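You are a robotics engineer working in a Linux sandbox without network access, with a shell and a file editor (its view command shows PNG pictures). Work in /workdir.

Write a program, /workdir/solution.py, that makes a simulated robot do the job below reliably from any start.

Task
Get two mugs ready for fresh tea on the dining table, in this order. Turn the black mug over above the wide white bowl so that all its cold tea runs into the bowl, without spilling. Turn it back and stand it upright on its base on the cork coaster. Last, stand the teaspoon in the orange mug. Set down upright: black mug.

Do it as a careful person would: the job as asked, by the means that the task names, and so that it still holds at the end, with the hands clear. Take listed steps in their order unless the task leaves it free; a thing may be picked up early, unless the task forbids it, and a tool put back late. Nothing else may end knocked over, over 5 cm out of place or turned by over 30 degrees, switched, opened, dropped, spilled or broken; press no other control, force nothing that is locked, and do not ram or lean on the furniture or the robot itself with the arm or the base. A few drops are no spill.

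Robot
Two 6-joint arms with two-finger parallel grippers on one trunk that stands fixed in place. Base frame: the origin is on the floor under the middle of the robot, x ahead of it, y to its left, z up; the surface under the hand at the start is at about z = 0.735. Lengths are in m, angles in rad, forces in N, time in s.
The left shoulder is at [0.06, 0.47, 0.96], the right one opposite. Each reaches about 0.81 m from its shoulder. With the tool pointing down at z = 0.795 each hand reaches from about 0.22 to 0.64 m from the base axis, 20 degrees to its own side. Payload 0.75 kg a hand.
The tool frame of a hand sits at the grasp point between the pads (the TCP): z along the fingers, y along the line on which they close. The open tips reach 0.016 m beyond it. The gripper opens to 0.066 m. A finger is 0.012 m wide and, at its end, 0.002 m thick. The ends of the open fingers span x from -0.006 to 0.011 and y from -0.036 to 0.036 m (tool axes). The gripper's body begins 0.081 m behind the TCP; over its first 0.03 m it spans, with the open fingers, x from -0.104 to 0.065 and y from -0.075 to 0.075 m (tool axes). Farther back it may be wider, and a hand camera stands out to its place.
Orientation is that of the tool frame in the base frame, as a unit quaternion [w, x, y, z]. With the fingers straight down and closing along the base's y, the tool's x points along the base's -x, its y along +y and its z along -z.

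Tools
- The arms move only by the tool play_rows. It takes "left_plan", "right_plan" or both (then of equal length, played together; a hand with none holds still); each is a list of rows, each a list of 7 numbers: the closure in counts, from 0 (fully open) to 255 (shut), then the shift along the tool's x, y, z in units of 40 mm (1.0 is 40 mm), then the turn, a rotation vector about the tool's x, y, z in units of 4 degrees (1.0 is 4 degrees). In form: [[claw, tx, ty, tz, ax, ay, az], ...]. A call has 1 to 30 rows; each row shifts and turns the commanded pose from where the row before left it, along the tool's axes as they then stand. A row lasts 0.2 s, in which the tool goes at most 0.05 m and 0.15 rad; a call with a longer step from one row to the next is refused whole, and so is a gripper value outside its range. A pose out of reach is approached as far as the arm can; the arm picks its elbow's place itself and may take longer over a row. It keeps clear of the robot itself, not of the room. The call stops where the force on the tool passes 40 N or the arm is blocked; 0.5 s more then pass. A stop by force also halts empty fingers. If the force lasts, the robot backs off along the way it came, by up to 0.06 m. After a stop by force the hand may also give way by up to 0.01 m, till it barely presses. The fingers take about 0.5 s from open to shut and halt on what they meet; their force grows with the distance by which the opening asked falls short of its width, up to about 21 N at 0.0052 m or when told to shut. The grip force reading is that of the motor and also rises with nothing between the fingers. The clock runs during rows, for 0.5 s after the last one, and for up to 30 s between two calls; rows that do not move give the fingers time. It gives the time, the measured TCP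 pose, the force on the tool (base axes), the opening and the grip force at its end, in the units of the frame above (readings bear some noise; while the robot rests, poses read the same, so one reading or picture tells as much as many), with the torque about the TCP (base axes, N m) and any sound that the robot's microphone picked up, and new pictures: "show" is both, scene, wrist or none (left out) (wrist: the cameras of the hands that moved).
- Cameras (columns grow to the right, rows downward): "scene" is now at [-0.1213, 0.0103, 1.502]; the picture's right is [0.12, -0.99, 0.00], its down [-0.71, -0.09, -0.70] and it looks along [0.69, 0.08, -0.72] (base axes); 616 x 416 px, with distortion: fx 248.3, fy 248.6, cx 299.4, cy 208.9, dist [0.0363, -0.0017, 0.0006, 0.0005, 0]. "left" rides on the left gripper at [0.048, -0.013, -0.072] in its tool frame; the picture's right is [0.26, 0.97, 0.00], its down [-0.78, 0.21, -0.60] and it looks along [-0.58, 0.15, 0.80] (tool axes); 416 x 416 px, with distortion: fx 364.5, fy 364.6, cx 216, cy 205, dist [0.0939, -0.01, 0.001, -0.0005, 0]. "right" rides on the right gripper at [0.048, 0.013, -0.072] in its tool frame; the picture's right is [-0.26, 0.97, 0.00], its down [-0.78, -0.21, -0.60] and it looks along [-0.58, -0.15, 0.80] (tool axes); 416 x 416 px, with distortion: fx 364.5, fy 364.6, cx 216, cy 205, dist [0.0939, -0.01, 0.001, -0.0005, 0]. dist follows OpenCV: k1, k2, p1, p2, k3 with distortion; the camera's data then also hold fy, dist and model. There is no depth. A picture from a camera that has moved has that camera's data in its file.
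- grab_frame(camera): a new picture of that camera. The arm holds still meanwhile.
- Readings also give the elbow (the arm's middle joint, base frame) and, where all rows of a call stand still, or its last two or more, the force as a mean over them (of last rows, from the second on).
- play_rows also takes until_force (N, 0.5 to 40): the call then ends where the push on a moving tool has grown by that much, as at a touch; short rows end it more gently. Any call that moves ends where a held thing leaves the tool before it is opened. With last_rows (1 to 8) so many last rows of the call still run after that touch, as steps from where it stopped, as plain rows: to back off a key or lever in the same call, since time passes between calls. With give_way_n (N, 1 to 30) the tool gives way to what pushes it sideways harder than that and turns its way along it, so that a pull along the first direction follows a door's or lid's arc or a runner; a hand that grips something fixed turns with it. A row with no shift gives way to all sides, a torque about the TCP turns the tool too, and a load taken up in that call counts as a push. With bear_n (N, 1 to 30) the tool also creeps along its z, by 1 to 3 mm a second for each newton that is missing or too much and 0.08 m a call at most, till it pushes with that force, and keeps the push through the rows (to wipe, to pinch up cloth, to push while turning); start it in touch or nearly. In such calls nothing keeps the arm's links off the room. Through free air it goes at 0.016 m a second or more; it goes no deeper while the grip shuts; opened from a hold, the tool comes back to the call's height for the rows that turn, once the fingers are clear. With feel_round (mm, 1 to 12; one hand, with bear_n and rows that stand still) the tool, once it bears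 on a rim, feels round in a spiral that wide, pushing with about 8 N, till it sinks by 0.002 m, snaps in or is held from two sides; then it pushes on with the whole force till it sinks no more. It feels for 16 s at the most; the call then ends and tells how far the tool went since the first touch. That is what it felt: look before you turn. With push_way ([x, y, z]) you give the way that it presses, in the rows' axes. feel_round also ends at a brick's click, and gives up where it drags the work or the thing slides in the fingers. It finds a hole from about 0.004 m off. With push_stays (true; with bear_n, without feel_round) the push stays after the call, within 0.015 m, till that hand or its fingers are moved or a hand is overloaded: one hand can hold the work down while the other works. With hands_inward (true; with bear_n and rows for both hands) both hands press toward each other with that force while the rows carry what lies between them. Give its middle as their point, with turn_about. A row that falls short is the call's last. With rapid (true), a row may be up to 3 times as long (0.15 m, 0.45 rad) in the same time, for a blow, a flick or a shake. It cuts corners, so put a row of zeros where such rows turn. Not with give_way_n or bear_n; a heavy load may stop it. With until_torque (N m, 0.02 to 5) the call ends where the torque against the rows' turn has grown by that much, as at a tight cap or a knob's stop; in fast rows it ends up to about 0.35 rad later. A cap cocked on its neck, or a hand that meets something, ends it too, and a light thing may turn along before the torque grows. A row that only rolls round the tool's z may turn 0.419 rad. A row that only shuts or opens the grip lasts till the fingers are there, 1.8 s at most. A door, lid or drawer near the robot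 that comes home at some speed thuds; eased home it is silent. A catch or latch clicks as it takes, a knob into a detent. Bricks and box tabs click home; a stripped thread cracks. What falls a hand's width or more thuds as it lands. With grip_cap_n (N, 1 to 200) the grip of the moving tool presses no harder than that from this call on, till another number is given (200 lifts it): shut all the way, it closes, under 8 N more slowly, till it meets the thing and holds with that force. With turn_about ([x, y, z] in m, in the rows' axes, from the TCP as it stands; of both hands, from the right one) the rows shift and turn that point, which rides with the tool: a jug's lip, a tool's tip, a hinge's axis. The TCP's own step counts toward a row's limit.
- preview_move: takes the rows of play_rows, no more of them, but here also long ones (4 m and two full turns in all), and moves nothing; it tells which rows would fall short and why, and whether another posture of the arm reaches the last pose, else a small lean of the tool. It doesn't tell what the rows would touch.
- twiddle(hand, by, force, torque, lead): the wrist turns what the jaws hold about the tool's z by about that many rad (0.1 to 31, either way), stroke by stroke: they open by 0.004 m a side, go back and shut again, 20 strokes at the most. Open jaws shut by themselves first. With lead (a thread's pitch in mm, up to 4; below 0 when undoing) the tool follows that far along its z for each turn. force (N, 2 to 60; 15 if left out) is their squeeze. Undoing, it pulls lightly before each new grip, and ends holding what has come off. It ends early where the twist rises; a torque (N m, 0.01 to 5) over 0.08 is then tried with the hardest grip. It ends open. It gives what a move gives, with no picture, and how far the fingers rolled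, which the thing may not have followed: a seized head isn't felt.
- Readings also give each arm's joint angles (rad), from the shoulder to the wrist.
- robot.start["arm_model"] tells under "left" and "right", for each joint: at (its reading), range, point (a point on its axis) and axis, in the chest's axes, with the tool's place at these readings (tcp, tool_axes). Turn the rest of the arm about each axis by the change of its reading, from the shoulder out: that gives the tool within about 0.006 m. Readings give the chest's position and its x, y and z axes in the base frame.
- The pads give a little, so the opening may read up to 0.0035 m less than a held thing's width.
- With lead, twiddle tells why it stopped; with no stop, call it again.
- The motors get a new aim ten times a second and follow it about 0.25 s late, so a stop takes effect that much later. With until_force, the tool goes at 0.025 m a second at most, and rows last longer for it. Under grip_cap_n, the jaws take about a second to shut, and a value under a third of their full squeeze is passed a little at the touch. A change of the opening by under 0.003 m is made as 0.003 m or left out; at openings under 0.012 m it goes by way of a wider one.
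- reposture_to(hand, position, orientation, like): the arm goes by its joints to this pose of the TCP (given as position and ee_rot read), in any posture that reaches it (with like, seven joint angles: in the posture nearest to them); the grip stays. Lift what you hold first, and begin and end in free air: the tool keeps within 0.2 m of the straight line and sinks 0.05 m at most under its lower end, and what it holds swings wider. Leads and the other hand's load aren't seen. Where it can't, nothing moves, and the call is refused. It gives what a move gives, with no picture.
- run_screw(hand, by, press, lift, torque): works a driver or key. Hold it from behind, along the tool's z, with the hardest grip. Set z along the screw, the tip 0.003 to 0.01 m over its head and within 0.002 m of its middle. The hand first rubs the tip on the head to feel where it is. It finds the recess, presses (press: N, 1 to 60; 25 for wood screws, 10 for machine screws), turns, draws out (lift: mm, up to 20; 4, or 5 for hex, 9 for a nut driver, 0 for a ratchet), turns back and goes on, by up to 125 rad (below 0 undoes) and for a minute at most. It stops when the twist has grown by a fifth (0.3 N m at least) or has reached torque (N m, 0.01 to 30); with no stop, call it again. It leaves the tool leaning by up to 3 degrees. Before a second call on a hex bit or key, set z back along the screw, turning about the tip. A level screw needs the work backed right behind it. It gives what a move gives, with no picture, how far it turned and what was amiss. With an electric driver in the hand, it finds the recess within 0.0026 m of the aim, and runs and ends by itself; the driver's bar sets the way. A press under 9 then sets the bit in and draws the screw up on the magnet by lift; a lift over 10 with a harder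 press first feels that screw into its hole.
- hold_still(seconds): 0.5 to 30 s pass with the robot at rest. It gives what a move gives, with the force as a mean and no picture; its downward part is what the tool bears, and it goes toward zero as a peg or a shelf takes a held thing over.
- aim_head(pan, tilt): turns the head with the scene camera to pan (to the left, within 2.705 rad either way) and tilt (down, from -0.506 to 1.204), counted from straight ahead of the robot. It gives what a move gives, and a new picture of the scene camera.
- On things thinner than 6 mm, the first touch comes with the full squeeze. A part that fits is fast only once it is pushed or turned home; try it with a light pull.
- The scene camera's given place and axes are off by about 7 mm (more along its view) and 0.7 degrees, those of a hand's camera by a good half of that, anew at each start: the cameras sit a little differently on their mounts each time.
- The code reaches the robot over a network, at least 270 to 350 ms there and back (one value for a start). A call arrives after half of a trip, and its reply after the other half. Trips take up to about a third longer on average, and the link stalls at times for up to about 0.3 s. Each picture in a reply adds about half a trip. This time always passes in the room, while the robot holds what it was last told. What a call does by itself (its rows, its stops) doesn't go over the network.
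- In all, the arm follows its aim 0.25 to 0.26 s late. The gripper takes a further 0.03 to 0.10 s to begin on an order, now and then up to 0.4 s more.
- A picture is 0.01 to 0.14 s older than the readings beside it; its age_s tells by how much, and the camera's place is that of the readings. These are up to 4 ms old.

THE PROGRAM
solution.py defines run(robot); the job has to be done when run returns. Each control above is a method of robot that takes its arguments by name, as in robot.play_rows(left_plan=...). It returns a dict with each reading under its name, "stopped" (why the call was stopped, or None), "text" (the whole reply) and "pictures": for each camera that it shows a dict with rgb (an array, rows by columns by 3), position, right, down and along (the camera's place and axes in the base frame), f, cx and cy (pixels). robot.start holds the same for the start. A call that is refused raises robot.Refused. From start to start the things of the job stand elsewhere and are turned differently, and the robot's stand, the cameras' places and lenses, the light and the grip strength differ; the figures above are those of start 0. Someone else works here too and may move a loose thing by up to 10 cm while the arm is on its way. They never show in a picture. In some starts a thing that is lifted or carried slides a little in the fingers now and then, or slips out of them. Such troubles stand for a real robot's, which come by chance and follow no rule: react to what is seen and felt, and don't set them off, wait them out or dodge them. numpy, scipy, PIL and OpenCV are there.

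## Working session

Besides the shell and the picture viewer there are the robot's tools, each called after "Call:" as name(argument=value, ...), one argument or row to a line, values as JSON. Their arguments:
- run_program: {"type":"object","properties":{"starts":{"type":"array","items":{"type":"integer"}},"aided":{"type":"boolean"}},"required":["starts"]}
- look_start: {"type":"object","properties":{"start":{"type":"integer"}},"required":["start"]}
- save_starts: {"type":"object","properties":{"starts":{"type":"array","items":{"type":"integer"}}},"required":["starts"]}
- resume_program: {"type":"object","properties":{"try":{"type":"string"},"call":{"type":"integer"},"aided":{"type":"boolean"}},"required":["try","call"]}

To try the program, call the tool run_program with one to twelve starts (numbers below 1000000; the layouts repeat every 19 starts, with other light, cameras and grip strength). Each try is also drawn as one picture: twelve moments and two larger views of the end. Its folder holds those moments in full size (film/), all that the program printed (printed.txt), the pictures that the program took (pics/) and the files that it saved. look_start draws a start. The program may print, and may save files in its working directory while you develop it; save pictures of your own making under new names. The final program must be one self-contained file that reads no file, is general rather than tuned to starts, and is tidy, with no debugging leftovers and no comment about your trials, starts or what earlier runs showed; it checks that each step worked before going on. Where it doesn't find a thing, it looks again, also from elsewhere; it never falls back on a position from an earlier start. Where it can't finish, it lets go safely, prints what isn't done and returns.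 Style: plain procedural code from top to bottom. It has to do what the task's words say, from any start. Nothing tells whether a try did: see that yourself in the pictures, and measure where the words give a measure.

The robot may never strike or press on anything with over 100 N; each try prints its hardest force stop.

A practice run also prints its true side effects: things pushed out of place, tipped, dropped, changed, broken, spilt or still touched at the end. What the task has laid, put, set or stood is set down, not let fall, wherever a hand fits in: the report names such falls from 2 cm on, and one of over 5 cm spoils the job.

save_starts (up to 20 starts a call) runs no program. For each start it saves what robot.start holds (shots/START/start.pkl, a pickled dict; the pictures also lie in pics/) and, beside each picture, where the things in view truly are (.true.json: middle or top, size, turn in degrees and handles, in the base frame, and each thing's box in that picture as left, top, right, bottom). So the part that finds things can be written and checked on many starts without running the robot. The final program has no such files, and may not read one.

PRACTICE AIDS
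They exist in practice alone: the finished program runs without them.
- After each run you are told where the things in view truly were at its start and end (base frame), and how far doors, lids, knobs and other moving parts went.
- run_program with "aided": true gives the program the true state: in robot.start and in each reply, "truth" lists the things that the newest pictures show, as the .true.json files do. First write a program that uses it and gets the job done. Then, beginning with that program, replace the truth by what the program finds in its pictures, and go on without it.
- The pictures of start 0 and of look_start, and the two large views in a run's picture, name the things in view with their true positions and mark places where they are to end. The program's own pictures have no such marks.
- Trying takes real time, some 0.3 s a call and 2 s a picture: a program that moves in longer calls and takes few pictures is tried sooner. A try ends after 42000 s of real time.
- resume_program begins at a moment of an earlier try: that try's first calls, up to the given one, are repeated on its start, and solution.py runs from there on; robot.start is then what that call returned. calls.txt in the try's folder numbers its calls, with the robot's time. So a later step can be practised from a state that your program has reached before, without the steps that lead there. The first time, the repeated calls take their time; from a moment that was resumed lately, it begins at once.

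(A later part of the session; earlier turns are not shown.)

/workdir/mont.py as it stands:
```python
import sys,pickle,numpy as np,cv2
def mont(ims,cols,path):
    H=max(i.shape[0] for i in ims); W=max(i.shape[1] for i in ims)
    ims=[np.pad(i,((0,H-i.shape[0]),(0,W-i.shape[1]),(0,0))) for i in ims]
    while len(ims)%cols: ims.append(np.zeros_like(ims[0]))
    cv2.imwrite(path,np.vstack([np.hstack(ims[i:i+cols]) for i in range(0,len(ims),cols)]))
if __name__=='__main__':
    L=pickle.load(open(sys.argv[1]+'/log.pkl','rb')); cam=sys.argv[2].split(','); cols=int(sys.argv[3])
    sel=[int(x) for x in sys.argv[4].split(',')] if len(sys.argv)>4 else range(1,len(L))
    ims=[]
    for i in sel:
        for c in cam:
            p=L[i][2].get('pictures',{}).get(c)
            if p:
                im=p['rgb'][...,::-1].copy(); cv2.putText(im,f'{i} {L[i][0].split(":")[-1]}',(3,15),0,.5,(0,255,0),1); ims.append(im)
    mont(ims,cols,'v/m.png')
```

```bash
cd /workdir; cat src/b.py src/c.py
```

```text
# ---------------------------------------------------------------- finding the things

LIGHT, RED, YELLOW, SEEN = range(4)
STEP = 0.001
CLUTTER_AREA = (0.25, 0.95, -0.75, 0.75)

# How each round thing looks. A line holds a feature, a height above the table, the radii of a
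# level ring about the thing's axis, the range in which the feature lies there, and a weight.
LOOKS = {
    "black mug": [(LIGHT, 0.092, 0.036, 0.039, -9.0, -1.0, 2.0), (LIGHT, 0.092, 0.026, 0.033, -0.55, 9.0, 1.5),
                  (LIGHT, 0.092, 0.042, 0.047, -0.45, 9.0, 0.5), (RED, 0.092, 0.0, 0.033, -9.0, 0.12, 1.5)],
    "orange mug": [(YELLOW, 0.105, 0.0, 0.037, 0.22, 9.0, 2.0), (RED, 0.105, 0.0, 0.037, 0.35, 0.7, 1.0),
                   (YELLOW, 0.105, 0.044, 0.054, -9.0, 0.05, 1.0), (LIGHT, 0.105, 0.04, 0.043, -9.0, -0.8, 1.0),
                   (YELLOW, 0.05, 0.0, 0.035, 0.2, 9.0, 1.0)],
    "bowl": [(RED, 0.076, 0.068, 0.085, -9.0, 0.05, 3.0), (LIGHT, 0.076, 0.068, 0.085, -0.3, 9.0, 1.0),
             (RED, 0.076, 0.089, 0.1, 0.25, 9.0, 1.0)],
    "coaster": [(YELLOW, 0.006, 0.0, 0.046, 0.18, 9.0, 2.0), (RED, 0.006, 0.0, 0.046, 0.1, 0.33, 1.0),
                (LIGHT, 0.006, 0.0, 0.046, -0.45, 9.0, 1.0), (YELLOW, 0.006, 0.049, 0.06, -9.0, 0.05, 1.5)],
}
SOFTNESS = {LIGHT: 0.5, RED: 0.15, YELLOW: 0.12}
ENOUGH = {"black mug": 0.0, "orange mug": 0.0, "bowl": 0.0, "coaster": 0.0, "teaspoon": 0.0}


def around(centre, reach):
    return centre[0] - reach, centre[0] + reach, centre[1] - reach, centre[1] + reach


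def grown(area, margin):
    return area[0] - margin, area[1] + margin, area[2] - margin, area[3] + margin


def features_at(views, points):
    """Light, red, yellow and whether it is seen, for a 2-D array of points, from the first view that shows each."""
    values = np.zeros(points.shape[:2] + (4,), np.float32)
    for view in views:
        values += (1 - values[..., SEEN:]) * sample(view, view["features"], points)
    values[..., :SEEN] /= np.maximum(values[..., SEEN:], 1e-3)
    return values


def mean_under(shape, values, seen, unknown):
    """The mean of values under a shape, for each place of the shape. What is hidden counts a little, as unknown."""
    shape = (shape / shape.sum()).astype(np.float32)
    weight = np.maximum(seen, 0.15)
    return cv2.filter2D(seen * values + (weight - seen) * unknown, -1, shape) / cv2.filter2D(weight, -1, shape)


def find_round(name, views, area):
    """The place that looks most like the named round thing, with a score of up to 1."""
    margin = round(max(line[3] for line in LOOKS[name]) / STEP)
    radii = np.hypot(*np.mgrid[-margin:margin + 1, -margin:margin + 1]) * STEP
    layers = {z: features_at(views, plane(grown(area, margin * STEP), TABLE + z, STEP)) for z in {line[1] for line in LOOKS[name]}}
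    score = 0
    for feature, z, inner, outer, low, high, weight in LOOKS[name]:
        values = layers[z][..., feature]
        fits = 1 - np.clip(np.maximum(low - values, values - high) / SOFTNESS[feature], 0, 1)
        score = score + weight * mean_under((radii >= inner) & (radii <= outer), fits, layers[z][..., SEEN], 0.4)
    score = score[margin:-margin, margin:-margin] / sum(line[-1] for line in LOOKS[name])
    i, j = np.unravel_index(score.argmax(), score.shape)
    return dict(at=np.array([area[0] + i * STEP, area[2] + j * STEP, TABLE]), score=score[i, j])


def covered(view, name, at, points):
    """Which points lie, in a view, within the outline of the named round thing standing at `at`."""
    radius, height = SIZE[name]
    rims = [at + (radius + 0.003) * heading(angle) + UP * z for angle in rad(np.arange(0, 360, 15)) for z in (0, height)]
    outline = np.zeros(view["rgb"].shape[:2], np.float32)
    cv2.fillConvexPoly(outline, cv2.convexHull(np.clip(project(view, np.array(rims)), -2000, 2000).round().astype(np.int32)), 1)
    return sample(view, outline, points)


def find_handle(views, at):
    """The direction of the black mug's handle: where its loop would cover dark pixels beside the body."""
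    loop = np.array([[0.047, 0.077], [0.057, 0.078], [0.067, 0.075], [0.073, 0.066], [0.073, 0.055], [0.07, 0.044], [0.063, 0.033], [0.051, 0.025]])
    angles = rad(np.arange(-180, 180, 4))
    ways = np.array([heading(a) for a in angles])
    points = at + ways[:, None] * loop[:, :1] + UP * loop[:, 1:]
    dark, total = 0.3, 1.0
    for view in views:
        values = features_at([view], points)
        counts = values[..., SEEN] * (1 - covered(view, "black mug", at, points))
        dark = dark + (counts * np.clip((-0.25 - values[..., LIGHT]) / 0.5, 0, 1) * (values[..., RED] < 0.4)).sum(1)
        total = total + counts.sum(1)
    return angles[ndimage.gaussian_filter1d(dark / total, 1, mode="wrap").argmax()]


def spoon_shapes(angle, step):
    """The teaspoon's outline with its bowl toward angle, and the bands to its left and right."""
    count = round(0.08 / step)
    x, y = np.mgrid[-count:count + 1, -count:count + 1] * step
    along, across = x * np.cos(angle) + y * np.sin(angle), y * np.cos(angle) - x * np.sin(angle)
    handle = np.maximum(abs(across) - np.interp(along, [-0.06, 0.027], [0.0073, 0.0033]), abs(along + 0.02) - 0.049)
    distance = np.minimum(handle, (np.hypot((along - 0.048) / 0.021, across / 0.0145) - 1) * 0.016)
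    inside = np.clip(0.5 - distance / step, 0, 1) * np.where(along < 0.027, 1, 0.6)
    band = np.clip(0.5 + (0.004 - abs(distance - 0.005)) / step, 0, 1)
    return [(shape / shape.sum()).astype(np.float32) for shape in (inside, band * (across >= 0), band * (across <= 0))]


def match_spoon(views, area, step, angles):
    """The best place and direction for the teaspoon: steel grey within its outline, and bare cloth on both sides."""
    margin, height = round(0.08 / step), 0.006
    points = plane(grown(area, margin * step), TABLE + height, step)
    steel, foreign, total = 0.002, 0.002, 0.01
    for view in views:
        light, red, yellow, seen = features_at([view], points).transpose(2, 0, 1)
        for name in set(SIZE) & set(S["things"]):
            seen = seen * (1 - covered(view, name, S["things"][name]["at"], points))
        rays = points - view["position"]
        white = whiteness(points - rays * height / rays[..., 2:]).astype(np.float32)
        grey = np.clip(1.3 - (abs(red) + abs(yellow)) / 0.3, 0, 1) * (1 - white + white * np.clip(abs(light) / 0.45, 0, 1))
        steel = steel + seen * grey
        foreign = foreign + seen * np.maximum(grey, np.clip(np.maximum((-light - 0.5) / 0.4, (yellow - 0.08) / 0.1), 0, 1))
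        total = total + seen
    steel, foreign = steel / total, foreign / total
    best = dict(score=-1)
    for angle in angles:
        inside, left, right = spoon_shapes(angle, step)
        left, right = cv2.filter2D(foreign, -1, left), cv2.filter2D(foreign, -1, right)
        score = cv2.filter2D(steel, -1, inside) - 0.7 * np.maximum(left, right) - 0.3 * np.minimum(left, right)
        score = score[margin:-margin, margin:-margin]
        i, j = np.unravel_index(score.argmax(), score.shape)
        if score[i, j] > best["score"]:
            best = dict(at=np.array([area[0] + i * step, area[2] + j * step, TABLE]), angle=angle, score=score[i, j])
    return best


def find_spoon(views, area):
    rough = match_spoon(views, area, 0.002, rad(np.arange(0, 360, 5)))
    return match_spoon(views, around(rough["at"], 0.012), STEP, rough["angle"] + rad(np.arange(-5, 5.1)))


def find(name, views, reach=None):
    """Look for a thing in the views, within reach of its last place or anywhere. Remember and return it, or None."""
    area = around(S["things"][name]["at"], reach) if reach else WORK_AREA
    thing = find_spoon(views, area) if name == "teaspoon" else find_round(name, views, area)
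    if thing["score"] < ENOUGH[name]:
        return None
    if name == "black mug":
        thing["angle"] = find_handle(views, thing["at"])
    S["things"][name] = thing
    return thing


def map_clutter(view):
    """For each centimetre of the table, the distance to the nearest large dark thing."""
    values = features_at([view], plane(CLUTTER_AREA, TABLE, 0.01))
    dark = (values[..., LIGHT] < -0.35) & (values[..., SEEN] > 0.5)
    large = ndimage.binary_opening(ndimage.binary_closing(dark), np.hypot(*np.mgrid[-4:5, -4:5]) < 4.6)
    S["clutter"] = ndimage.distance_transform_edt(~large) * 0.01 if large.any() else np.ones(large.shape)


# ---------------------------------------------------------------- moving

def play(hand, poses, **options):
    """Command a hand through poses, given as its readings would give them."""
    arm = S[hand]
    p, R = arm["aim"]
    rows = []
    for p2, R2 in poses:
        turn = to_vector(R.T @ R2)
        count = int(max(np.linalg.norm(p2 - p) / 0.045, np.linalg.norm(turn) / 0.14)) + 1
        for i in range(count):
            shift = (R @ to_matrix(turn * i / count)).T @ (p2 - p) / count
            rows.append([arm["claw"]] + np.r_[shift / 0.04, turn / count / rad(4)].tolist())
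        p, R = p2, R2
    for i in range(0, len(rows), 30):
        S["reply"] = S["robot"].play_rows(**{hand + "_plan": rows[i:i + 30]}, **options)
        if S["reply"]["stopped"]:
            arm["aim"] = read_pose(hand)
            raise RuntimeError(f"the {hand} arm was stopped: {S['reply']['stopped']}")
    arm["aim"] = (p, R)


def set_claw(hand, claw):
    S[hand]["claw"] = claw
    play(hand, [S[hand]["aim"]] * 3)


def follow(hand, path, learn=True):
    """Take the joints along a path, commanding ahead of it by their sag and play. The sag is learnt at the end."""
    arm = S[hand]
    before, poses = joints(hand), []
    for q in path:
        arm["lean"] = np.clip(arm["lean"] + (q - before) / 0.005, -1, 1)
        poses.append(forward(hand, q - arm["offset"] + arm["sag"] + PLAY * arm["lean"]))
        before = q
    play(hand, poses)
    if learn:
        arm["sag"] = np.clip(arm["sag"] + np.clip(path[-1] - joints(hand), -0.03, 0.03), -0.09, 0.09)


def joint_path(hand, poses):
    """The joint angles for a list of poses, without jumps from the present ones."""
    path = [joints(hand)]
    for p, R in poses:
        path.append(path[-1] + wrap(joints_for(hand, p, R) - path[-1]))
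    return path[1:]


def between(start, end, speed):
    """Poses on the straight way from one pose to another, speed (m) or a tenth of a radian apart."""
    (p, R), (p2, R2) = start, end
    turn = to_vector(R.T @ R2)
    count = int(max(np.linalg.norm(p2 - p) / speed, np.linalg.norm(turn) / 0.1)) + 1
    return [(p + (p2 - p) * t, R @ to_matrix(turn * t)) for t in np.arange(1, count + 1) / count]


def go_straight(hand, p, R, speed=0.025, within=0.01):
    """Move in a straight line, and make up for what the soft joints fall short."""
    path = joint_path(hand, between(pose(hand), (p, R), speed))
    follow(hand, path)
    for _ in range(3):
        if np.linalg.norm(pose(hand)[0] - p) < within:
            break
        follow(hand, path[-1:])


def swing(hand, p, R):
    """Go to a pose by turning all joints evenly; for long ways high above the table."""
    start, end = joints(hand), joints_for(hand, p, R)
    count = int(abs(end - start).max() / 0.12) + 1
    follow(hand, [start + (end - start) * t for t in np.arange(1, count + 1) / count])


def rise(hand, height):
    p, R = pose(hand)
    if p[2] < height - 0.01:
        go_straight(hand, np.r_[p[:2], height], R, 0.02, 0.02)


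def lower_to_touch(hand, p, R, beyond):
    """Go down in short steps toward a pose, and at most beyond it, until the hand is held up and its push grows."""
    free = 8.0
    for z in np.arange(pose(hand)[0][2] - 0.0025, p[2] - beyond, -0.0025):
        before = pose(hand)[0][2]
        follow(hand, joint_path(hand, [(np.r_[p[:2], z], R)]), learn=False)
        push = S["reply"][hand + "_ft_force"][2]
        if before - pose(hand)[0][2] > 0.0015:
            free = min(push, 9.0)
        elif push > free + 3.5:
            return True
    return False


def park(hand):
    """Take the open hand up and out of the scene camera's view."""
    rise(hand, 1.0)
    S[hand]["claw"] = 0
    swing(hand, SHOULDER[hand] + [0.21, 0.0, 0.19], tool_axes(0, np.pi / 2))


# ---------------------------------------------------------------- choosing poses

def clearance(balls, ignore):
    """How far each sphere is from the round things on the table and from the robot's own platform."""
    x, y, z, r = np.moveaxis(balls, -1, 0)
    gap = np.maximum(x - 0.18, z - 0.84)
    for name in ("black mug", "orange mug", "bowl"):
        if name not in ignore:
            at, (radius, height) = S["things"][name]["at"], SIZE[name]
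            aside = np.hypot(x - at[0], y - at[1]) - radius - (0.04 if "mug" in name else 0)
            above = z - TABLE - height
            gap = np.minimum(gap, np.where((aside > 0) & (above > 0), np.hypot(aside, above), np.maximum(aside, above)))
    return gap - r


def crowding(hand, p, R, ignore, width=0.035):
    """A cost for the hand coming near anything. The clutter's height isn't known, so it is taken to widen upward."""
    balls = placed(hand_balls(width), p, R)
    cells = (balls[:, :2] - CLUTTER_AREA[::2]).T / 0.01
    clutter = ndimage.map_coordinates(S["clutter"], cells, order=1, mode="nearest") - balls[:, 3] - 0.3 * (balls[:, 2] - TABLE)
    gap = min(clearance(balls, ignore).min(), (balls[8:, 2] - balls[8:, 3]).min() - TABLE)
    return (max(0, 0.025 - gap) / 0.008) ** 2 + (max(0, 0.04 - clutter.min()) / 0.035) ** 2


def reach_of(hand, p, R):
    return np.linalg.norm(p - R[:, 2] * HAND - S[hand]["shift"] - SHOULDER[hand])


def strain(hand, p, R):
    """A cost for a stretched arm, a straight wrist and joints near their ends."""
    q = joints_for(hand, p, R) - S[hand]["offset"]
    room = np.minimum(q - LOWEST, HIGHEST - q).min()
    return ((max(0, reach_of(hand, p, R) - 0.56) / 0.012) ** 2 + (max(0, rad(25) - q[4]) / rad(4)) ** 2
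            + (max(0, rad(12) - room) / rad(2)) ** 2)


def bearing(hand, at):
    return np.arctan2(at[1] - SHOULDER[hand][1], at[0] - SHOULDER[hand][0])


def within_reach(hand, p, R):
    """The position p, drawn toward the shoulder as far as the arm needs."""
    wrist = p - R[:, 2] * HAND - S[hand]["shift"] - SHOULDER[hand]
    level = np.hypot(wrist[0], wrist[1])
    excess = max(0, level - np.sqrt(max(0.572 ** 2 - wrist[2] ** 2, 0.01)))
    return p - np.r_[wrist[:2], 0] / level * excess
```

```bash
cd /workdir; cat src/d.py src/e.py src/dev.py
```

```text
# ---------------------------------------------------------------- looking

def search(name):
    """Find a thing: with the scene camera, again with the empty hands out of the way, then from elsewhere."""
    if find(name, [scene_view()]):
        return S["things"][name]
    free = [hand for hand in HANDS if len(S[hand]["load"]) == 0]
    for hand in free:
        park(hand)
    for pan in (0.3, -0.3, 0.0):
        S["reply"] = {**S["reply"], **S["robot"].aim_head(pan=pan, tilt=0.87)}
        if find(name, [scene_view()]):
            return S["things"][name]
    for hand in free:
        for x, y in ((0.33, 0.25), (0.33, 0.05), (0.48, 0.05), (0.48, 0.22)):
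            swing(hand, np.array([x, -SENSE[hand] * y, 1.06]), tool_axes(0, rad(105)))
            if find(name, [wrist_view(hand)]):
                return S["things"][name]
        park(hand)
    raise RuntimeError(f"the {name} was not found")


def survey():
    for hand in HANDS:
        wrist_view(hand)
        park(hand)
    S["reply"] = {**S["reply"], **S["robot"].aim_head(pan=0.0, tilt=0.87)}
    map_clutter(scene_view())
    for name in ("bowl", "black mug", "coaster", "orange mug", "teaspoon"):
        search(name)


def still_there(name, views, shift, turn=np.pi):
    """Look at a thing again, and tell whether it is where it was. If not, find its new place."""
    before = S["things"][name]
    now = find(name, views, 0.13) or search(name)
    return np.linalg.norm(now["at"] - before["at"]) <= shift and abs(wrap(now.get("angle", 0) - before.get("angle", 0))) <= turn


# ---------------------------------------------------------------- the black mug

PINCH_PITCH = rad(65)
PINCH_DEPTH = 0.027


def pinch_pose(at, azimuth, side):
    """The left hand's pose with the rim of the mug at `at` between its fingers; side 1 is the mug's left."""
    R = tool_axes(azimuth, PINCH_PITCH, np.pi)
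    tip = at + side * 0.036 * heading(azimuth + np.pi / 2) + 0.008 * heading(azimuth) + UP * (SIZE["black mug"][1] - PINCH_DEPTH)
    return tip - R @ FINGERTIP, R


def pinch_azimuths(at, side):
    """The wrist has the roll to turn the mug over only if the hand points off the arm's plane, away from the pinch."""
    return bearing("left", at) - side * rad(np.arange(15, 165, 5))


def choose_pinch(mug):
    options = []
    for side in (1, -1):
        for azimuth in pinch_azimuths(mug["at"], side):
            p, R = pinch_pose(mug["at"], azimuth, side)
            handle = abs(wrap(mug["angle"] - azimuth - side * np.pi / 2))
            cost = strain("left", p, R) + crowding("left", p, R, ["black mug"]) + (1.5 if side < 0 else 0)
            cost += (max(0, rad(70) - handle) / rad(10)) ** 2 + (max(0, handle - rad(115)) / rad(35)) ** 2
            cost += (abs(wrap(azimuth - bearing("left", mug["at"]))) / rad(100)) ** 2
            options.append((cost, azimuth, side))
    return min(options)[1:]


def pick_up_mug():
    search("black mug")
    for _ in range(5):
        mug = S["things"]["black mug"]
        azimuth, side = choose_pinch(mug)
        p, R = pinch_pose(mug["at"], azimuth, side)
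        rise("left", 0.95)
        swing("left", within_reach("left", p + UP * 0.15, R), R)
        if still_there("black mug", [wrist_view("left"), scene_view()], 0.012, rad(12)):
            mug = S["things"]["black mug"]
            p, R = pinch_pose(mug["at"], azimuth, side)
            go_straight("left", p + UP * 0.05, R, within=0.004)
            if still_there("black mug", [wrist_view("left"), scene_view()], 0.008):
                break
    else:
        raise RuntimeError("the black mug does not stay in one place")
    mug = dict(mug, at=S["things"]["black mug"]["at"])
    p, R = pinch_pose(mug["at"], azimuth, side)
    S["left"]["claw"] = 130
    go_straight("left", p + UP * 0.04, R, within=0.003)
    go_straight("left", p, R, 0.008, 0.003)
    set_claw("left", 255)
    if not 0.0025 < opening("left") < 0.013:
        raise RuntimeError("the fingers did not close on the mug's rim")
    p, R = pose("left")
    base = mug["at"]
    S["hold"] = dict(side=side, base=R.T @ (base - p), up=R.T @ UP, taken_from=base)
    body = [np.r_[base + UP * z, 0.047] for z in (0.026, 0.066)] + [np.r_[base + UP * 0.05 + 0.052 * heading(mug["angle"]), 0.03]]
    S["left"]["load"] = placed(np.array(body), -R.T @ p, R.T)
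    go_straight("left", p + UP * 0.04, R, 0.01, 0.008)
    check_hold()


def check_hold():
    if opening("left") < 0.002:
        raise RuntimeError("the mug has slipped out of the fingers")


def upright_pose(at, azimuth):
    """The left hand's pose that stands the held mug upright with its base at `at`."""
    R = tool_axes(azimuth, PINCH_PITCH, np.pi)
    axis = np.cross(R @ S["hold"]["up"], UP)
    R = to_matrix(axis) @ R
    return at - R @ S["hold"]["base"], R


def carry(p, R):
    """Bring the upright mug to a pose, its base well above the bowl's rim on the way."""
    height = TABLE + 0.2
    rise("left", height)
    start = pose("left")
    poses = between(start, (np.r_[p[:2], max(p[2], height)], R), 0.025)
    follow("left", joint_path("left", [(within_reach("left", p2, R2), R2) for p2, R2 in poses]))
    check_hold()
    go_straight("left", p, R, 0.02, 0.006)
    check_hold()


def pour_poses(bowl, azimuth, early):
    """Poses that turn the mug over with its lip above the bowl, the mug's tilt in each, and their cost.

    The hand rolls by half a turn while it swings from pointing down to pointing up. The more of
    that swing comes early, the farther the arm reaches.
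    """
    hold, (radius, height) = S["hold"], SIZE["black mug"]
    balls = np.r_[hand_balls(0.006), S["left"]["load"]]
    heights = np.arange(0.82, 1.12, 0.004)
    axes, places, tilts, cost = [], [], [], early
    for t in np.linspace(0, 1, 49):
        pitch = np.interp(t, [0, 0.3, 0.65, 1], [PINCH_PITCH, PINCH_PITCH * (0.8 - 0.4 * early), 0, rad(-48)])
        R = tool_axes(azimuth, pitch, np.pi + hold["side"] * np.pi * t)
        up = R @ hold["up"]
        tilt = np.arccos(np.clip(up[2], -1, 1))
        lip = R @ hold["base"] + up * height + up * (radius * up[2] + 0.008) / max(np.sin(tilt), 0.6)
        wanted = np.r_[bowl[:2] - lip[:2], 0.92]
        p = within_reach("left", wanted, R)
        trial = placed(balls, np.r_[p[:2], 0], R) + heights[:, None, None] * np.r_[UP, 0]
        gaps = np.minimum(clearance(trial, ["black mug"]), trial[..., 2] - trial[..., 3] - TABLE - 0.015).min(1)
        p[2] = heights[np.argmax(gaps > 0.022)]
        if rad(35) < tilt < rad(125):
            cost += (np.linalg.norm((p - wanted)[:2]) / 0.03) ** 2 + 0.5 * max(0, p[2] + lip[2] - radius - 0.86)
        axes.append(R)
        places.append(p)
        tilts.append(tilt)
    places = np.array(places)
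    places[:, 2] = ndimage.gaussian_filter1d(ndimage.maximum_filter1d(places[:, 2], 3), 1.5, mode="nearest")
    poses = list(zip(places, axes))
    return poses, np.array(tilts), cost + max(strain("left", p, R) for p, R in poses)


def choose_pour(bowl):
    options = [pour_poses(bowl, bearing("left", bowl) - S["hold"]["side"] * rad(off), early) for off in (20, 30, 40, 50) for early in (0, 1)]
    return min(options, key=lambda option: option[2])[:2]


def pour():
    search("bowl")
    for _ in range(4):
        poses, tilts = choose_pour(S["things"]["bowl"]["at"])
        carry(*poses[0])
        if still_there("bowl", [scene_view()], 0.012):
            break
    else:
        raise RuntimeError("the bowl does not stay in one place")
    marks = [0] + [int(np.argmax(tilts > rad(angle))) for angle in (25, 50, 80, 112, 140)] + [len(poses) - 1]
    for start, end in zip(marks, marks[1:]):
        stretch = poses[start + 1:end + 1]
        if rad(50) < tilts[end] < rad(125):
            stretch = [step for pair in zip(poses[start:], stretch) for step in between(*pair, 0.005)] + stretch[-1:] * 3
        follow("left", joint_path("left", stretch))
        check_hold()
    S["reply"] = {**S["reply"], **S["robot"].hold_still(seconds=1.5)}
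    for start, end in zip(marks[::-2], marks[-3::-2]):
        follow("left", joint_path("left", [(p + UP * 0.02, R) for p, R in poses[end:start][::-1]]))
        check_hold()


def choose_stand(at):
    options = [upright_pose(at, azimuth) for azimuth in pinch_azimuths(at, S["hold"]["side"])[:18]]
    costs = [strain("left", p, R) + crowding("left", p, R, ["black mug"]) + 0.02 * i
             + (max(0, 0.02 - clearance(placed(S["left"]["load"], p, R), ["black mug"]).min()) / 0.008) ** 2
             for i, (p, R) in enumerate(options)]
    return options[int(np.argmin(costs))]


def set_mug_down(p, R):
    go_straight("left", p + UP * 0.02, R, 0.015, 0.003)
    if not lower_to_touch("left", p, R, 0.025):
        raise RuntimeError("the mug did not touch down")
    S["things"]["black mug"]["at"] = np.r_[(p + R @ S["hold"]["base"])[:2], TABLE]
    release("left", 130, UP * 0.06)


def release(hand, claw, way):
    set_claw(hand, claw)
    S[hand]["load"] = np.zeros((0, 4))
    p, R = pose(hand)
    go_straight(hand, p + way, R, 0.012, 0.03)


def stand_mug_on_coaster():
    search("coaster")
    for _ in range(4):
        p, R = choose_stand(S["things"]["coaster"]["at"] + UP * SIZE["coaster"][1])
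        carry(within_reach("left", p + UP * 0.11, R), R)
        if still_there("coaster", [scene_view()], 0.004):
            break
    else:
        raise RuntimeError("the coaster does not stay in one place")
    set_mug_down(p, R)
    park("left")


# ---------------------------------------------------------------- the teaspoon

def spoon_grip_pose(spoon, lean, roll):
    """The right hand's pose with its fingertips on the table beside the handle's end, leaning away from the spoon's bowl."""
    R = tool_axes(spoon["angle"], np.pi / 2 - lean, roll)
    tip = spoon["at"] - heading(spoon["angle"]) * (SPOON_HALF - 0.016) + UP * 0.006 * np.sin(lean)
    return tip - R @ FINGERTIP, R


def spoon_in_hand(spoon, p, R):
    """The tip of the spoon's bowl and the spoon's direction, in the frame of the hand that takes it."""
    way = heading(spoon["angle"])
    return dict(tip=R.T @ (spoon["at"] + way * SPOON_HALF + UP * 0.007 - p), way=R.T @ way)


def choose_insertion(held):
    """The right hand's pose that holds the spoon a little aslant in the orange mug, just above its floor; and its cost."""
    at = S["things"]["orange mug"]["at"]
    lean = np.arcsin(held["way"][2])
    options = []
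    for azimuth in bearing("right", at) + rad(np.arange(-90, 31, 10)):
        for slant in rad([12, 20]):
            R = tool_axes(azimuth, lean + slant, 0 if held["way"][0] > 0 else np.pi)
            p = at + UP * 0.012 - heading(azimuth) * 0.05 * np.tan(slant) - R @ held["tip"]
            cost = sum(strain("right", p + UP * z, R) + crowding("right", p + UP * z, R, ["orange mug"], 0.02) for z in (0, 0.12))
            options.append((cost + ((lean + slant - rad(40)) / rad(20)) ** 2, p, R))
    return min(options, key=lambda option: option[0])


def choose_spoon_grip(spoon):
    options = []
    for lean in rad([5, 15, 25]):
        for roll in (0, np.pi):
            p, R = spoon_grip_pose(spoon, lean, roll)
            cost = sum(strain("right", p + UP * z, R) + crowding("right", p + UP * z, R, []) for z in (0, 0.08))
            options.append((cost + choose_insertion(spoon_in_hand(spoon, p, R))[0], lean, roll))
    return min(options)[1:]


def pick_up_spoon():
    search("teaspoon")
    for _ in range(5):
        spoon = S["things"]["teaspoon"]
        lean, roll = choose_spoon_grip(spoon)
        p, R = spoon_grip_pose(spoon, lean, roll)
        rise("right", 1.0)
        swing("right", within_reach("right", p + UP * 0.28, R), R)
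        wrist_view("right")
        go_straight("right", p + UP * 0.14, R)
        if still_there("teaspoon", [wrist_view("right"), scene_view()], 0.012, rad(15)):
            p, R = spoon_grip_pose(S["things"]["teaspoon"], lean, roll)
            go_straight("right", p + UP * 0.04, R, within=0.004)
            if still_there("teaspoon", [wrist_view("right"), scene_view()], 0.008, rad(10)):
                break
    else:
        raise RuntimeError("the teaspoon does not stay in one place")
    spoon = S["things"]["teaspoon"]
    p, R = spoon_grip_pose(spoon, lean, roll)
    S["right"]["claw"] = 110
    go_straight("right", p + UP * 0.008, R, 0.01, 0.003)
    if not lower_to_touch("right", p, R, 0.02):
        raise RuntimeError("the fingers did not reach the table")
    set_claw("right", 255)
    if not 0.006 < opening("right") < 0.02:
        raise RuntimeError("the fingers did not close on the teaspoon's handle")
    held = spoon_in_hand(spoon, *pose("right"))
    S["right"]["load"] = np.array([np.r_[held["tip"] - held["way"] * back, 0.015] for back in np.linspace(0.015, 0.115, 5)])
    go_straight("right", p + UP * 0.05, R, 0.01)
    if opening("right") < 0.006:
        raise RuntimeError("the teaspoon has slipped out of the fingers")
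    return held


def stand_spoon_in_mug(held):
    rise("right", 1.03)
    search("orange mug")
    for _ in range(4):
        _, p, R = choose_insertion(held)
        swing("right", within_reach("right", p + UP * 0.19 - R[:, 2] * [0.08, 0.08, 0], R), R)
        go_straight("right", p + UP * 0.125, R, within=0.004)
        if still_there("orange mug", [scene_view(), wrist_view("right")], 0.006):
            break
    else:
        raise RuntimeError("the orange mug does not stay in one place")
    go_straight("right", p + UP * 0.05, R, 0.012, 0.004)
    go_straight("right", p, R, 0.008, 0.004)
    release("right", 130, -R[:, 2] * 0.07 + UP * 0.01)
    park("right")


def run(robot):
    begin(robot)
    try:
        survey()
        pick_up_mug()
        pour()
        stand_mug_on_coaster()
        stand_spoon_in_mug(pick_up_spoon())
    except RuntimeError as trouble:
        print("Not done:", trouble)


import pickle, sys, copy, traceback
_run = run
class _Spy:
    def __init__(s, robot):
        s._r = robot; s.start = robot.start; s.Refused = robot.Refused; s.log = [dict(name='start', kw={}, r=robot.start, where='')]
    def __getattr__(s, name):
        f = getattr(s._r, name)
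        def call(**kw):
            fr = sys._getframe(1); names = []
            while fr and fr.f_code.co_name != 'run': names.append(f'{fr.f_code.co_name}'); fr = fr.f_back
            st = {k: copy.deepcopy(S[k]) for k in ('things', 'hold', 'origin') if k in S}
            for h in HANDS: st[h] = {k: copy.deepcopy(v) for k, v in S[h].items() if k not in ('camera', 'brightest', 'sightings')}
            r = f(**kw)
            s.log.append(dict(name=name, kw=kw, r=r, S=st, where='>'.join(names[::-1])))
            return r
        return call
def run(robot):
    spy = _Spy(robot)
    try: _run(spy)
    except Exception: traceback.print_exc(file=sys.stdout)
    finally:
        print('calls', len(spy.log), 't', S['reply'].get('t'))
        pickle.dump(spy.log, open('log.pkl', 'wb'))
```

```bash
cd /workdir; cat d1.py d2.py t17.py; ls; ls runs
```

```text
import pickle,sys,time,json
exec(open('src/a.py').read()+open('src/b.py').read())
np.set_printoptions(precision=1,suppress=True,linewidth=190)
class Fake:
    def __init__(s,st): s.start=st
def truth(r): return {t['name']:t for t in (r['truth']['things'] if isinstance(r['truth'],dict) else r['truth'])}
NM={'black mug':'coffee mug','orange mug':'autumn mug','bowl':'noodle bowl','coaster':'cork coaster','teaspoon':'teaspoon'}
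def true_at(T,n):
    t=T[NM[n]]; y=rad(t['yaw']); return np.array(t['centre'][:2])-(.0195*heading(y)[:2] if 'mug' in n else 0)
def true_start(s):
    T={}
    for c in ['scene','left','right']:
        for t in json.load(open(f'/workdir/shots/{s}/pics/000_{c}.true.json'))['things']: T[t['name']]=t
    return T
exec(open('d1.py').read()+''.join(open(f'src/{c}.py').read() for c in 'cde'))
import copy,glob
from mont import mont
D=np.degrees
def load(d): return pickle.load(open(glob.glob(f'runs/{d}*')[0]+'/log.pkl','rb'))
def restore(L,i):
    """state as it was when reply i came in"""
    begin(Fake(L[0]['r'])); st=copy.deepcopy(L[min(i+1,len(L)-1)]['S'])
    for h in HANDS: S[h].update(st.pop(h))
    S.update(st); r={}
    for l in L[:i+1]: r={**r,**l['r']}
    S['reply']=r
def listing(L,a=1,b=None):
    for i,l in list(enumerate(L))[a:b]:
        restore(L,i); h='right' if 'right_plan' in l['kw'] else 'left'; p,R=pose(h); r=S['reply']
        print(i,f"{r['t']:.1f}",l['name'][:4],l['kw'].get('camera',len(l['kw'].get(h+'_plan',[]))),l['where'].replace('>follow>play','').replace('>picture_of',''),h[0],p*1e3,'w',r[h+'_grip_width'],'F',np.array(r[h+'_ft_force']),'sag',D(S[h]['sag']),r['stopped'] or '')
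def pics(L,sel=None,cams=('scene','left','right'),cols=5):
    ims=[]
    for i,l in enumerate(L):
        if sel is not None and i not in sel: continue
        for c in cams:
            p=l['r'].get('pictures',{}).get(c)
            if p:
                im=p['rgb'][...,::-1].copy()
                if c=='scene': im=cv2.resize(im[50:330,160:440],(416,416))
                cv2.putText(im,f"{i} {l['where'].split('>')[0]}",(3,15),0,.5,(0,255,0),1); ims.append(im)
    mont(ims,cols,'v/m.png')
def moves(L,tol=.003):
    last={}
    for i,l in enumerate(L):
        if not l['r'].get('truth'): continue
        for n,t in truth(l['r']).items():
            c=np.array(t['centre'])
            if n in last and n not in('coffee mug',) and np.linalg.norm(c-last[n][1])>tol: print('   moved',n,'between',last[n][0],i,(c-last[n][1])*1e3,'yaw',last[n][2],t['yaw'],l['where'])
            last[n]=(i,c,t['yaw'])
def inhand(L):
    T0=truth(L[0]['r'])
    for i,l in enumerate(L):
        if i==0 or not l['r'].get('truth') or 'hold' not in l['S'] or len(l['S']['left']['load'])==0: continue
        t=truth(l['r']).get('coffee mug')
        if not t: continue
        restore(L,i); p,R=pose('left'); off=np.r_[S['things']['bowl']['at'][:2]-true_at(T0,'bowl'),0]
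        print('   ',i,l['where'].split('>')[0],'centre',R.T@(t['centre']+off-p)*1e3,'handle',R.T@(t['handles'][0]+off-p)*1e3,'tilt',t['tilt'],'model',D(np.arccos((R@S['hold']['up'])[2])).round(),'low',t['foot_top_z'][0])
exec(open('d2.py').read())
L=load(sys.argv[1]); listing(L,*[int(x) for x in sys.argv[2:]])
d1.py
d2.py
e1.py
e2.py
e3.py
e4.py
e5.py
lib0.py
lib1.py
mk.sh
mont.py
pics
runs
shots
show.py
solution.py
src
start0
t1.py
t10.py
t11.py
t12.py
t13.py
t14.py
t15.py
t16.py
t17.py
t18.py
t19.py
t2.py
t3.py
t4.py
t5.py
t6.py
t7.py
t8.py
t9.py
v
vis0.py
002_start0
003_start0
004_start0
005_start7
006_start1
006_start11
006_start12
006_start16
007_start0
008_start0
009_start0
009_start1
009_start2
009_start3
```

```bash
cd /workdir; python t17.py 009_start2 2>&1 | cut -c1-220
```

```text
1 4.0 play 15 survey>park>swing l [ 268.8  472.6 1151.4] w 0.066 F [9.7 0.2 8.1] sag [ 1.6  0.1  0.2 -0.9 -0.4  1.6] 
2 4.0 grab right survey>wrist_view l [ 268.8  472.6 1151.4] w 0.066 F [9.7 0.2 8.1] sag [ 1.6  0.1  0.2 -0.9 -0.4  1.6] 
3 7.1 play 8 survey>park>swing r [ 267.2 -466.9 1149.2] w 0.066 F [10.2  0.   7.6] sag [ 0.2  0.3 -0.4 -1.1 -0.3  0.4] 
4 8.6 aim_ 0 survey l [ 266.8  473.8 1150.7] w 0.066 F [8.6 0.7 6.6] sag [ 1.6  0.1  0.2 -0.9 -0.4  1.6] 
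5 18.2 play 24 pick_up_mug>swing l [436.1 -27.4 957.6] w 0.066 F [-16.3  19.9  -3.7] sag [-0.1 -0.6  0.4 -0.3 -0.2 -0.1] 
6 18.2 grab left pick_up_mug>wrist_view l [436.9 -27.9 958.9] w 0.066 F [-16.3  19.9  -3.7] sag [-0.1 -0.6  0.4 -0.3 -0.2 -0.1] 
7 18.2 grab scene pick_up_mug>scene_view l [436.9 -27.9 958.9] w 0.066 F [-16.3  19.9  -3.7] sag [-0.1 -0.6  0.4 -0.3 -0.2 -0.1] 
8 20.7 play 3 pick_up_mug>swing l [374.1 -20.2 959.2] w 0.066 F [ 14.4 -19.2   3.2] sag [-0.  -0.7 -0.2 -0.4  0.3  0.2] 
9 20.7 grab left pick_up_mug>wrist_view l [373.6 -20.2 958.8] w 0.066 F [ 14.4 -19.2   3.2] sag [-0.  -0.7 -0.2 -0.4  0.3  0.2] 
10 20.7 grab scene pick_up_mug>scene_view l [373.6 -20.2 958.8] w 0.066 F [ 14.4 -19.2   3.2] sag [-0.  -0.7 -0.2 -0.4  0.3  0.2] 
11 23.4 play 4 pick_up_mug>go_straight l [374.  -22.6 868.7] w 0.066 F [ 3.3 -3.4  5.4] sag [ 0.  -0.2 -0.  -0.4 -0.   0.2] 
12 24.4 play 1 pick_up_mug>go_straight l [372.2 -22.1 861.9] w 0.066 F [ 3.2 -4.4  5.1] sag [-0.1 -0.1 -0.5 -0.5  0.5  0.5] 
13 24.4 grab left pick_up_mug>wrist_view l [372.2 -22.4 861.9] w 0.066 F [ 3.2 -4.4  5.1] sag [-0.1 -0.1 -0.5 -0.5  0.5  0.5] 
14 24.4 grab scene pick_up_mug>scene_view l [372.2 -22.4 861.9] w 0.066 F [ 3.2 -4.4  5.1] sag [-0.1 -0.1 -0.5 -0.5  0.5  0.5] 
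15 27.0 play 1 pick_up_mug>go_straight l [372.5 -22.5 851.5] w 0.032 F [-1.9  2.2  4.6] sag [-0.1 -0.4 -0.4 -0.8  0.2  0.9] 
16 28.8 play 5 pick_up_mug>go_straight l [374.8 -23.3 815.6] w 0.032 F [ 2.7 -4.6  5.7] sag [-0.1 -0.4 -0.  -0.5  0.   0.5] 
17 30.4 play 3 pick_up_mug>set_claw>play l [375.2 -23.4 815.1] w 0.0068 F [ 3.9 -4.2  9.5] sag [-0.1 -0.4 -0.  -0.5  0.   0.5] 
18 32.2 play 5 pick_up_mug>go_straight l [374.2 -19.4 842.1] w 0.006 F [ -0.7   1.4 -12.7] sag [-0.1 -1.6  0.1  0.3 -0.5 -0. ] 
19 33.2 play 1 pick_up_mug>go_straight l [376.6 -26.  857.2] w 0.006 F [  7.1 -11.8  -9.4] sag [-0.  -1.6  0.3 -0.5  0.   0.9] 
20 33.2 grab scene pour>search>scene_view l [376.6 -26.  857.2] w 0.006 F [  7.1 -11.8  -9.4] sag [-0.  -1.6  0.3 -0.5  0.   0.9] 
21 35.9 play 4 pour>carry>rise>go_straight l [377.4 -22.4 931.6] w 0.006 F [ -1.    0.3 -12.6] sag [ 0.  -1.6 -0.2  0.3 -0.1  0.4] 
22 37.9 play 6 pour>carry l [499.9  21.3 946.1] w 0.006 F [-22.5  20.7  -8.6] sag [ 0.3 -0.9  0.1 -0.5 -0.9  0.8] 
23 38.9 play 1 pour>carry>go_straight l [505.8  18.1 936.3] w 0.006 F [-23.5  21.6  -8.3] sag [ 0.3 -1.1  0.3 -0.1 -0.8  0.2] 
24 38.9 grab scene pour>scene_view l [505.8  18.1 936.3] w 0.006 F [-23.5  21.6  -8.3] sag [ 0.3 -1.1  0.3 -0.1 -0.8  0.2] 
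25 42.0 play 8 pour l [542.8 -37.6 945.3] w 0.006 F [ 2.6 -3.1  2.8] sag [-0.  -1.2  0.4 -0.2 -0.3  0.3] 
26 46.0 play 16 pour l [565.4 -66.7 946.5] w 0.0059 F [-0.3 -0.1  2.5] sag [ 0.  -1.2  0.1  0.4 -0.2 -0.5] 
27 49.6 play 14 pour l [558.9 -87.8 935.6] w 0.0059 F [ 16.7 -16.4 -11.1] sag [-0.1 -1.7  0.2  0.7 -0.2 -1.3] 
28 54.6 play 21 pour l [524.  -69.5 920.4] w 0.0059 F [ 3.4 -2.   2.7] sag [-0.1 -1.1 -0.4 -0.5 -0.  -0.2] 
29 57.0 play 8 pour l [498.1 -58.  950.1] w 0.0059 F [-14.2  16.4   7.3] sag [-0.1 -1.  -0.1 -0.3  0.3 -0.4] 
30 59.0 play 6 pour l [486.9 -48.8 962.9] w 0.0059 F [ 5.6 -4.8  0.7] sag [ 0.1 -0.1 -1.1  0.1  1.8 -2.1] 
31 61.3 hold 0 pour l [486.6 -48.6 962.8] w 0.0059 F [ 3.5 -3.   1.5] sag [ 0.1 -0.1 -1.1  0.1  1.8 -2.1] 
32 64.9 play 14 pour l [521.1 -77.3 922.3] w 0.0059 F [ -3.9   2.7 -11.6] sag [ 0.2 -1.8  0.6  1.8  2.4 -3.8] 
33 69.5 play 19 pour l [555.8 -75.  950.9] w 0.0056 F [  6.   -6.2 -13.3] sag [ 0.4 -3.5  2.3  3.6  0.7 -5.2] 
34 70.7 play 15 pour l [555.2 -71.4 936.6] w 0.0056 F [-15.4  12.7  -1.9] sag [ 0.4 -3.5  2.3  3.6  0.7 -5.2] stopped in row 2 (left hand): the force on the tool passed its limit at 40 N (the readings are from after the 
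```

```bash
cd /workdir; python t17.py 009_start0 2>&1 | cut -c1-200 | tail -50; cat runs/009_start0/printed.txt; ls runs/009_start0 runs/009_start0/film
```

```text
35 72.8 grab scene stand_mug_on_coaster>search>scene_view l [447.6  -8.6 953.3] w 0.0067 F [-16.7  17.1  -7.9] sag [ 0.2 -1.  -0.5  0.3  0.1  0.2] 
36 77.6 play 14 stand_mug_on_coaster>carry l [525.  323.4 934.3] w 0.0067 F [16.2 -3.9 -5.1] sag [ 0.3 -1.2 -0.3 -0.9 -0.1  1. ] 
37 78.7 play 1 stand_mug_on_coaster>carry>go_straight l [525.4 326.6 931.5] w 0.0067 F [14.4 -2.4 -2.9] sag [ 0.6 -1.1 -0.3 -1.  -0.3  1. ] 
38 78.7 grab scene stand_mug_on_coaster>scene_view l [525.4 326.6 931.5] w 0.0067 F [14.4 -2.4 -2.9] sag [ 0.6 -1.1 -0.3 -1.  -0.3  1. ] 
39 81.7 play 7 stand_mug_on_coaster>set_mug_down>go_straight l [524.4 319.3 843.1] w 0.0067 F [2.  0.6 3.9] sag [-0.1 -0.8 -0.3 -1.4  0.   1.3] 
40 82.8 play 1 stand_mug_on_coaster>set_mug_down>go_straight l [524.1 325.6 839.5] w 0.0067 F [-0.7 -0.2  0.9] sag [-0.1 -0.7 -0.5 -1.1  0.1  1. ] 
41 83.9 play 1 stand_mug_on_coaster>set_mug_down>lower_to_touch l [523.7 325.3 836. ] w 0.0067 F [-6.2  1.   3.2] sag [-0.1 -0.7 -0.5 -1.1  0.1  1. ] 
42 85.0 play 1 stand_mug_on_coaster>set_mug_down>lower_to_touch l [523.6 326.5 832.6] w 0.0067 F [-5.1  2.8  2.2] sag [-0.1 -0.7 -0.5 -1.1  0.1  1. ] 
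43 86.1 play 1 stand_mug_on_coaster>set_mug_down>lower_to_touch l [524.8 326.7 831.2] w 0.0067 F [1.2 0.7 3.7] sag [-0.1 -0.7 -0.5 -1.1  0.1  1. ] 
44 87.2 play 1 stand_mug_on_coaster>set_mug_down>lower_to_touch l [525.5 325.8 828.6] w 0.0067 F [1.8 0.9 5.1] sag [-0.1 -0.7 -0.5 -1.1  0.1  1. ] 
45 88.4 play 1 stand_mug_on_coaster>set_mug_down>lower_to_touch l [523.9 324.7 825.5] w 0.0067 F [-1.6  1.3  3.1] sag [-0.1 -0.7 -0.5 -1.1  0.1  1. ] 
46 89.5 play 1 stand_mug_on_coaster>set_mug_down>lower_to_touch l [524.5 324.1 824.4] w 0.0067 F [1.8 0.2 5.7] sag [-0.1 -0.7 -0.5 -1.1  0.1  1. ] 
47 90.7 play 1 stand_mug_on_coaster>set_mug_down>lower_to_touch l [525.2 323.6 824.8] w 0.0067 F [-1.   2.2  8.3] sag [-0.1 -0.7 -0.5 -1.1  0.1  1. ] 
48 92.4 play 3 stand_mug_on_coaster>set_mug_down>release>set_claw>play l [524.8 323.1 823.7] w 0.0327 F [0.5 0.  5.6] sag [-0.1 -0.7 -0.5 -1.1  0.1  1. ] 
49 94.3 play 5 stand_mug_on_coaster>set_mug_down>release>go_straight l [525.8 322.9 885.6] w 0.0327 F [ 0.6 -0.9 -9.9] sag [ 0.  -0.7 -0.1 -1.4 -0.4  1.4] 
50 96.4 play 6 stand_mug_on_coaster>park>rise>go_straight l [ 526.1  325.5 1000.4] w 0.0327 F [ 1.2 -1.1 -8.7] sag [ 0.1 -0.6 -0.2 -0.6 -0.3  0.5] 
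51 101.9 play 23 stand_mug_on_coaster>park>swing l [ 268.   475.2 1151.3] w 0.0655 F [10.1 -1.1  7.7] sag [ 1.7  0.3 -0.6 -0.7  0.2  1.5] 
52 101.9 grab scene pick_up_spoon>search>scene_view l [ 268.   475.2 1151.3] w 0.0655 F [10.1 -1.1  7.7] sag [ 1.7  0.3 -0.6 -0.7  0.2  1.5] 
53 108.1 play 16 pick_up_spoon>swing r [ 348.3 -333.4 1027.4] w 0.0659 F [ 1.5 -1.1  7.2] sag [ 0.4 -0.5  0.1 -0.7  0.   0.5] 
54 108.1 grab right pick_up_spoon>wrist_view l [ 266.2  475.4 1150.7] w 0.0655 F [7.5 0.2 3.9] sag [ 1.7  0.3 -0.6 -0.7  0.2  1.5] 
55 111.1 play 6 pick_up_spoon>go_straight r [ 345.1 -334.9  893.1] w 0.0659 F [1.1 1.7 6.8] sag [ 0.2 -0.2  0.1 -1.2 -0.3  1.1] 
56 111.1 grab right pick_up_spoon>wrist_view l [ 266.1  475.8 1150.4] w 0.0655 F [7.  0.2 3. ] sag [ 1.7  0.3 -0.6 -0.7  0.2  1.5] 
57 111.1 grab scene pick_up_spoon>scene_view l [ 266.1  475.8 1150.4] w 0.0655 F [7.  0.2 3. ] sag [ 1.7  0.3 -0.6 -0.7  0.2  1.5] 
58 114.7 play 5 pick_up_spoon>go_straight r [ 347.5 -335.9  791.8] w 0.0659 F [3.6 2.  6.4] sag [ 0.2 -0.2  0.1 -1.9 -0.3  2. ] 
59 114.7 grab right pick_up_spoon>wrist_view l [ 265.7  475.8 1150.8] w 0.0655 F [ 6.3 -0.8  2.3] sag [ 1.7  0.3 -0.6 -0.7  0.2  1.5] 
60 114.7 grab scene pick_up_spoon>scene_view l [ 265.7  475.8 1150.8] w 0.0655 F [ 6.3 -0.8  2.3] sag [ 1.7  0.3 -0.6 -0.7  0.2  1.5] 
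61 118.2 play 4 pick_up_spoon>go_straight r [ 343.6 -341.2  759. ] w 0.038 F [4.4 2.3 6.4] sag [-0.2 -0.2 -0.1 -1.4  0.2  1.2] 
62 119.3 play 1 pick_up_spoon>lower_to_touch r [ 341.7 -343.1  754.9] w 0.038 F [-9.  -2.6  7.2] sag [-0.2 -0.2 -0.1 -1.4  0.2  1.2] 
63 120.5 play 1 pick_up_spoon>lower_to_touch r [ 343.  -342.2  753. ] w 0.038 F [-8.7 -2.2  7.4] sag [-0.2 -0.2 -0.1 -1.4  0.2  1.2] 
64 121.7 play 1 pick_up_spoon>lower_to_touch r [ 344.7 -342.3  751.8] w 0.0374 F [-6.9 -3.8 11.8] sag [-0.2 -0.2 -0.1 -1.4  0.2  1.2] 
65 123.4 play 3 pick_up_spoon>set_claw>play r [ 346.  -342.9  751.6] w 0.0143 F [-9.6 -3.   8.1] sag [-0.2 -0.2 -0.1 -1.4  0.2  1.2] 
66 125.5 play 6 pick_up_spoon>go_straight r [ 343.4 -343.3  802.9] w 0.0141 F [ -1.3   0.1 -10.7] sag [-0.2 -0.   0.  -0.8 -0.6  0.7] 
67 128.8 play 12 stand_spoon_in_mug>rise>go_straight r [ 345.8 -349.4 1030.8] w 0.0141 F [ 0.7  0.6 -9.9] sag [ 0.6  0.3 -0.1 -0.1 -0.3  0.2] 
68 128.8 grab scene stand_spoon_in_mug>search>scene_view l [ 264.7  476.2 1150.9] w 0.0655 F [3.4 0.2 0.8] sag [ 1.7  0.3 -0.6 -0.7  0.2  1.5] 
69 135.7 play 24 stand_spoon_in_mug>swing r [ 421.2 -165.9 1053.7] w 0.0141 F [ -6.3 -12.1  -1. ] sag [-0.1 -0.3  0.  -0.1  0.1  0.1] 
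70 137.6 play 5 stand_spoon_in_mug>go_straight r [ 496.1 -195.9  995.5] w 0.0141 F [-9.3 -9.9  1.1] sag [-0.1 -0.   0.1 -0.3 -0.1  0.1] 
71 137.6 grab scene stand_spoon_in_mug>scene_view l [ 264.7  476.2 1150.9] w 0.0655 F [2.9 0.1 0.4] sag [ 1.7  0.3 -0.6 -0.7  0.2  1.5] 
72 137.6 grab right stand_spoon_in_mug>wrist_view l [ 264.7  476.2 1150.9] w 0.0655 F [2.9 0.1 0.4] sag [ 1.7  0.3 -0.6 -0.7  0.2  1.5] 
73 140.8 play 5 stand_spoon_in_mug>swing r [ 371.9 -147.3 1056.1] w 0.0141 F [ 0.8 -0.5 -9. ] sag [-0.1 -0.3 -0.  -0.1 -0.1  0.1] 
74 142.6 play 4 stand_spoon_in_mug>go_straight r [ 442.1 -175.6  992.7] w 0.0141 F [-0.1  3.2  5. ] sag [-0.2 -0.2 -0.1  0.1 -0.1 -0.2] 
75 142.6 grab scene stand_spoon_in_mug>scene_view l [ 264.3  476.2 1151.3] w 0.0655 F [2.4 0.1 2.9] sag [ 1.7  0.3 -0.6 -0.7  0.2  1.5] 
76 142.6 grab right stand_spoon_in_mug>wrist_view l [ 264.3  476.2 1151.3] w 0.0655 F [2.4 0.1 2.9] sag [ 1.7  0.3 -0.6 -0.7  0.2  1.5] 
77 145.4 play 3 stand_spoon_in_mug>swing r [ 418.3 -171.5 1055. ] w 0.0141 F [ 8.  10.  -3.5] sag [-0.3 -0.2 -0.3 -0.6  0.1  0.3] 
78 147.1 play 4 stand_spoon_in_mug>go_straight r [ 494.3 -192.1  995.9] w 0.0141 F [ -9.8 -10.2   0.9] sag [-0.1 -0.1 -0.  -0.2  0.4  0. ] 
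79 147.1 grab scene stand_spoon_in_mug>scene_view l [ 263.9  476.2 1151.3] w 0.0655 F [ 3.2 -0.8  0.2] sag [ 1.7  0.3 -0.6 -0.7  0.2  1.5] 
80 147.1 grab right stand_spoon_in_mug>wrist_view l [ 263.9  476.2 1151.3] w 0.0655 F [ 3.2 -0.8  0.2] sag [ 1.7  0.3 -0.6 -0.7  0.2  1.5] 
81 150.3 play 5 stand_spoon_in_mug>swing r [ 372.3 -148.7 1056.5] w 0.0141 F [ 0.3 -1.2 -8.5] sag [-0.  -0.3 -0.2  0.   0.1 -0.1] 
82 152.0 play 4 stand_spoon_in_mug>go_straight r [ 443.5 -176.7  993.3] w 0.0141 F [-0.9  2.9  5. ] sag [ 0.1 -0.3 -0.2  0.2  0.1 -0.1] 
83 152.0 grab scene stand_spoon_in_mug>scene_view l [ 263.6  476.2 1151.7] w 0.0655 F [ 2.3 -0.1  0.7] sag [ 1.7  0.3 -0.6 -0.7  0.2  1.5] 
84 152.0 grab right stand_spoon_in_mug>wrist_view l [ 263.6  476.2 1151.7] w 0.0655 F [ 2.3 -0.1  0.7] sag [ 1.7  0.3 -0.6 -0.7  0.2  1.5] 
Not done: the orange mug does not stay in one place
calls 85 t 152.0
runs/009_start0:
calls.txt
film
film.png
log.pkl
pics
printed.txt
solution.py

runs/009_start0/film:
00_0s.png
01_17s.png
02_25s.png
03_39s.png
04_54s.png
05_73s.png
06_85s.png
07_102s.png
08_112s.png
09_129s.png
10_143s.png
11_153s.png
```

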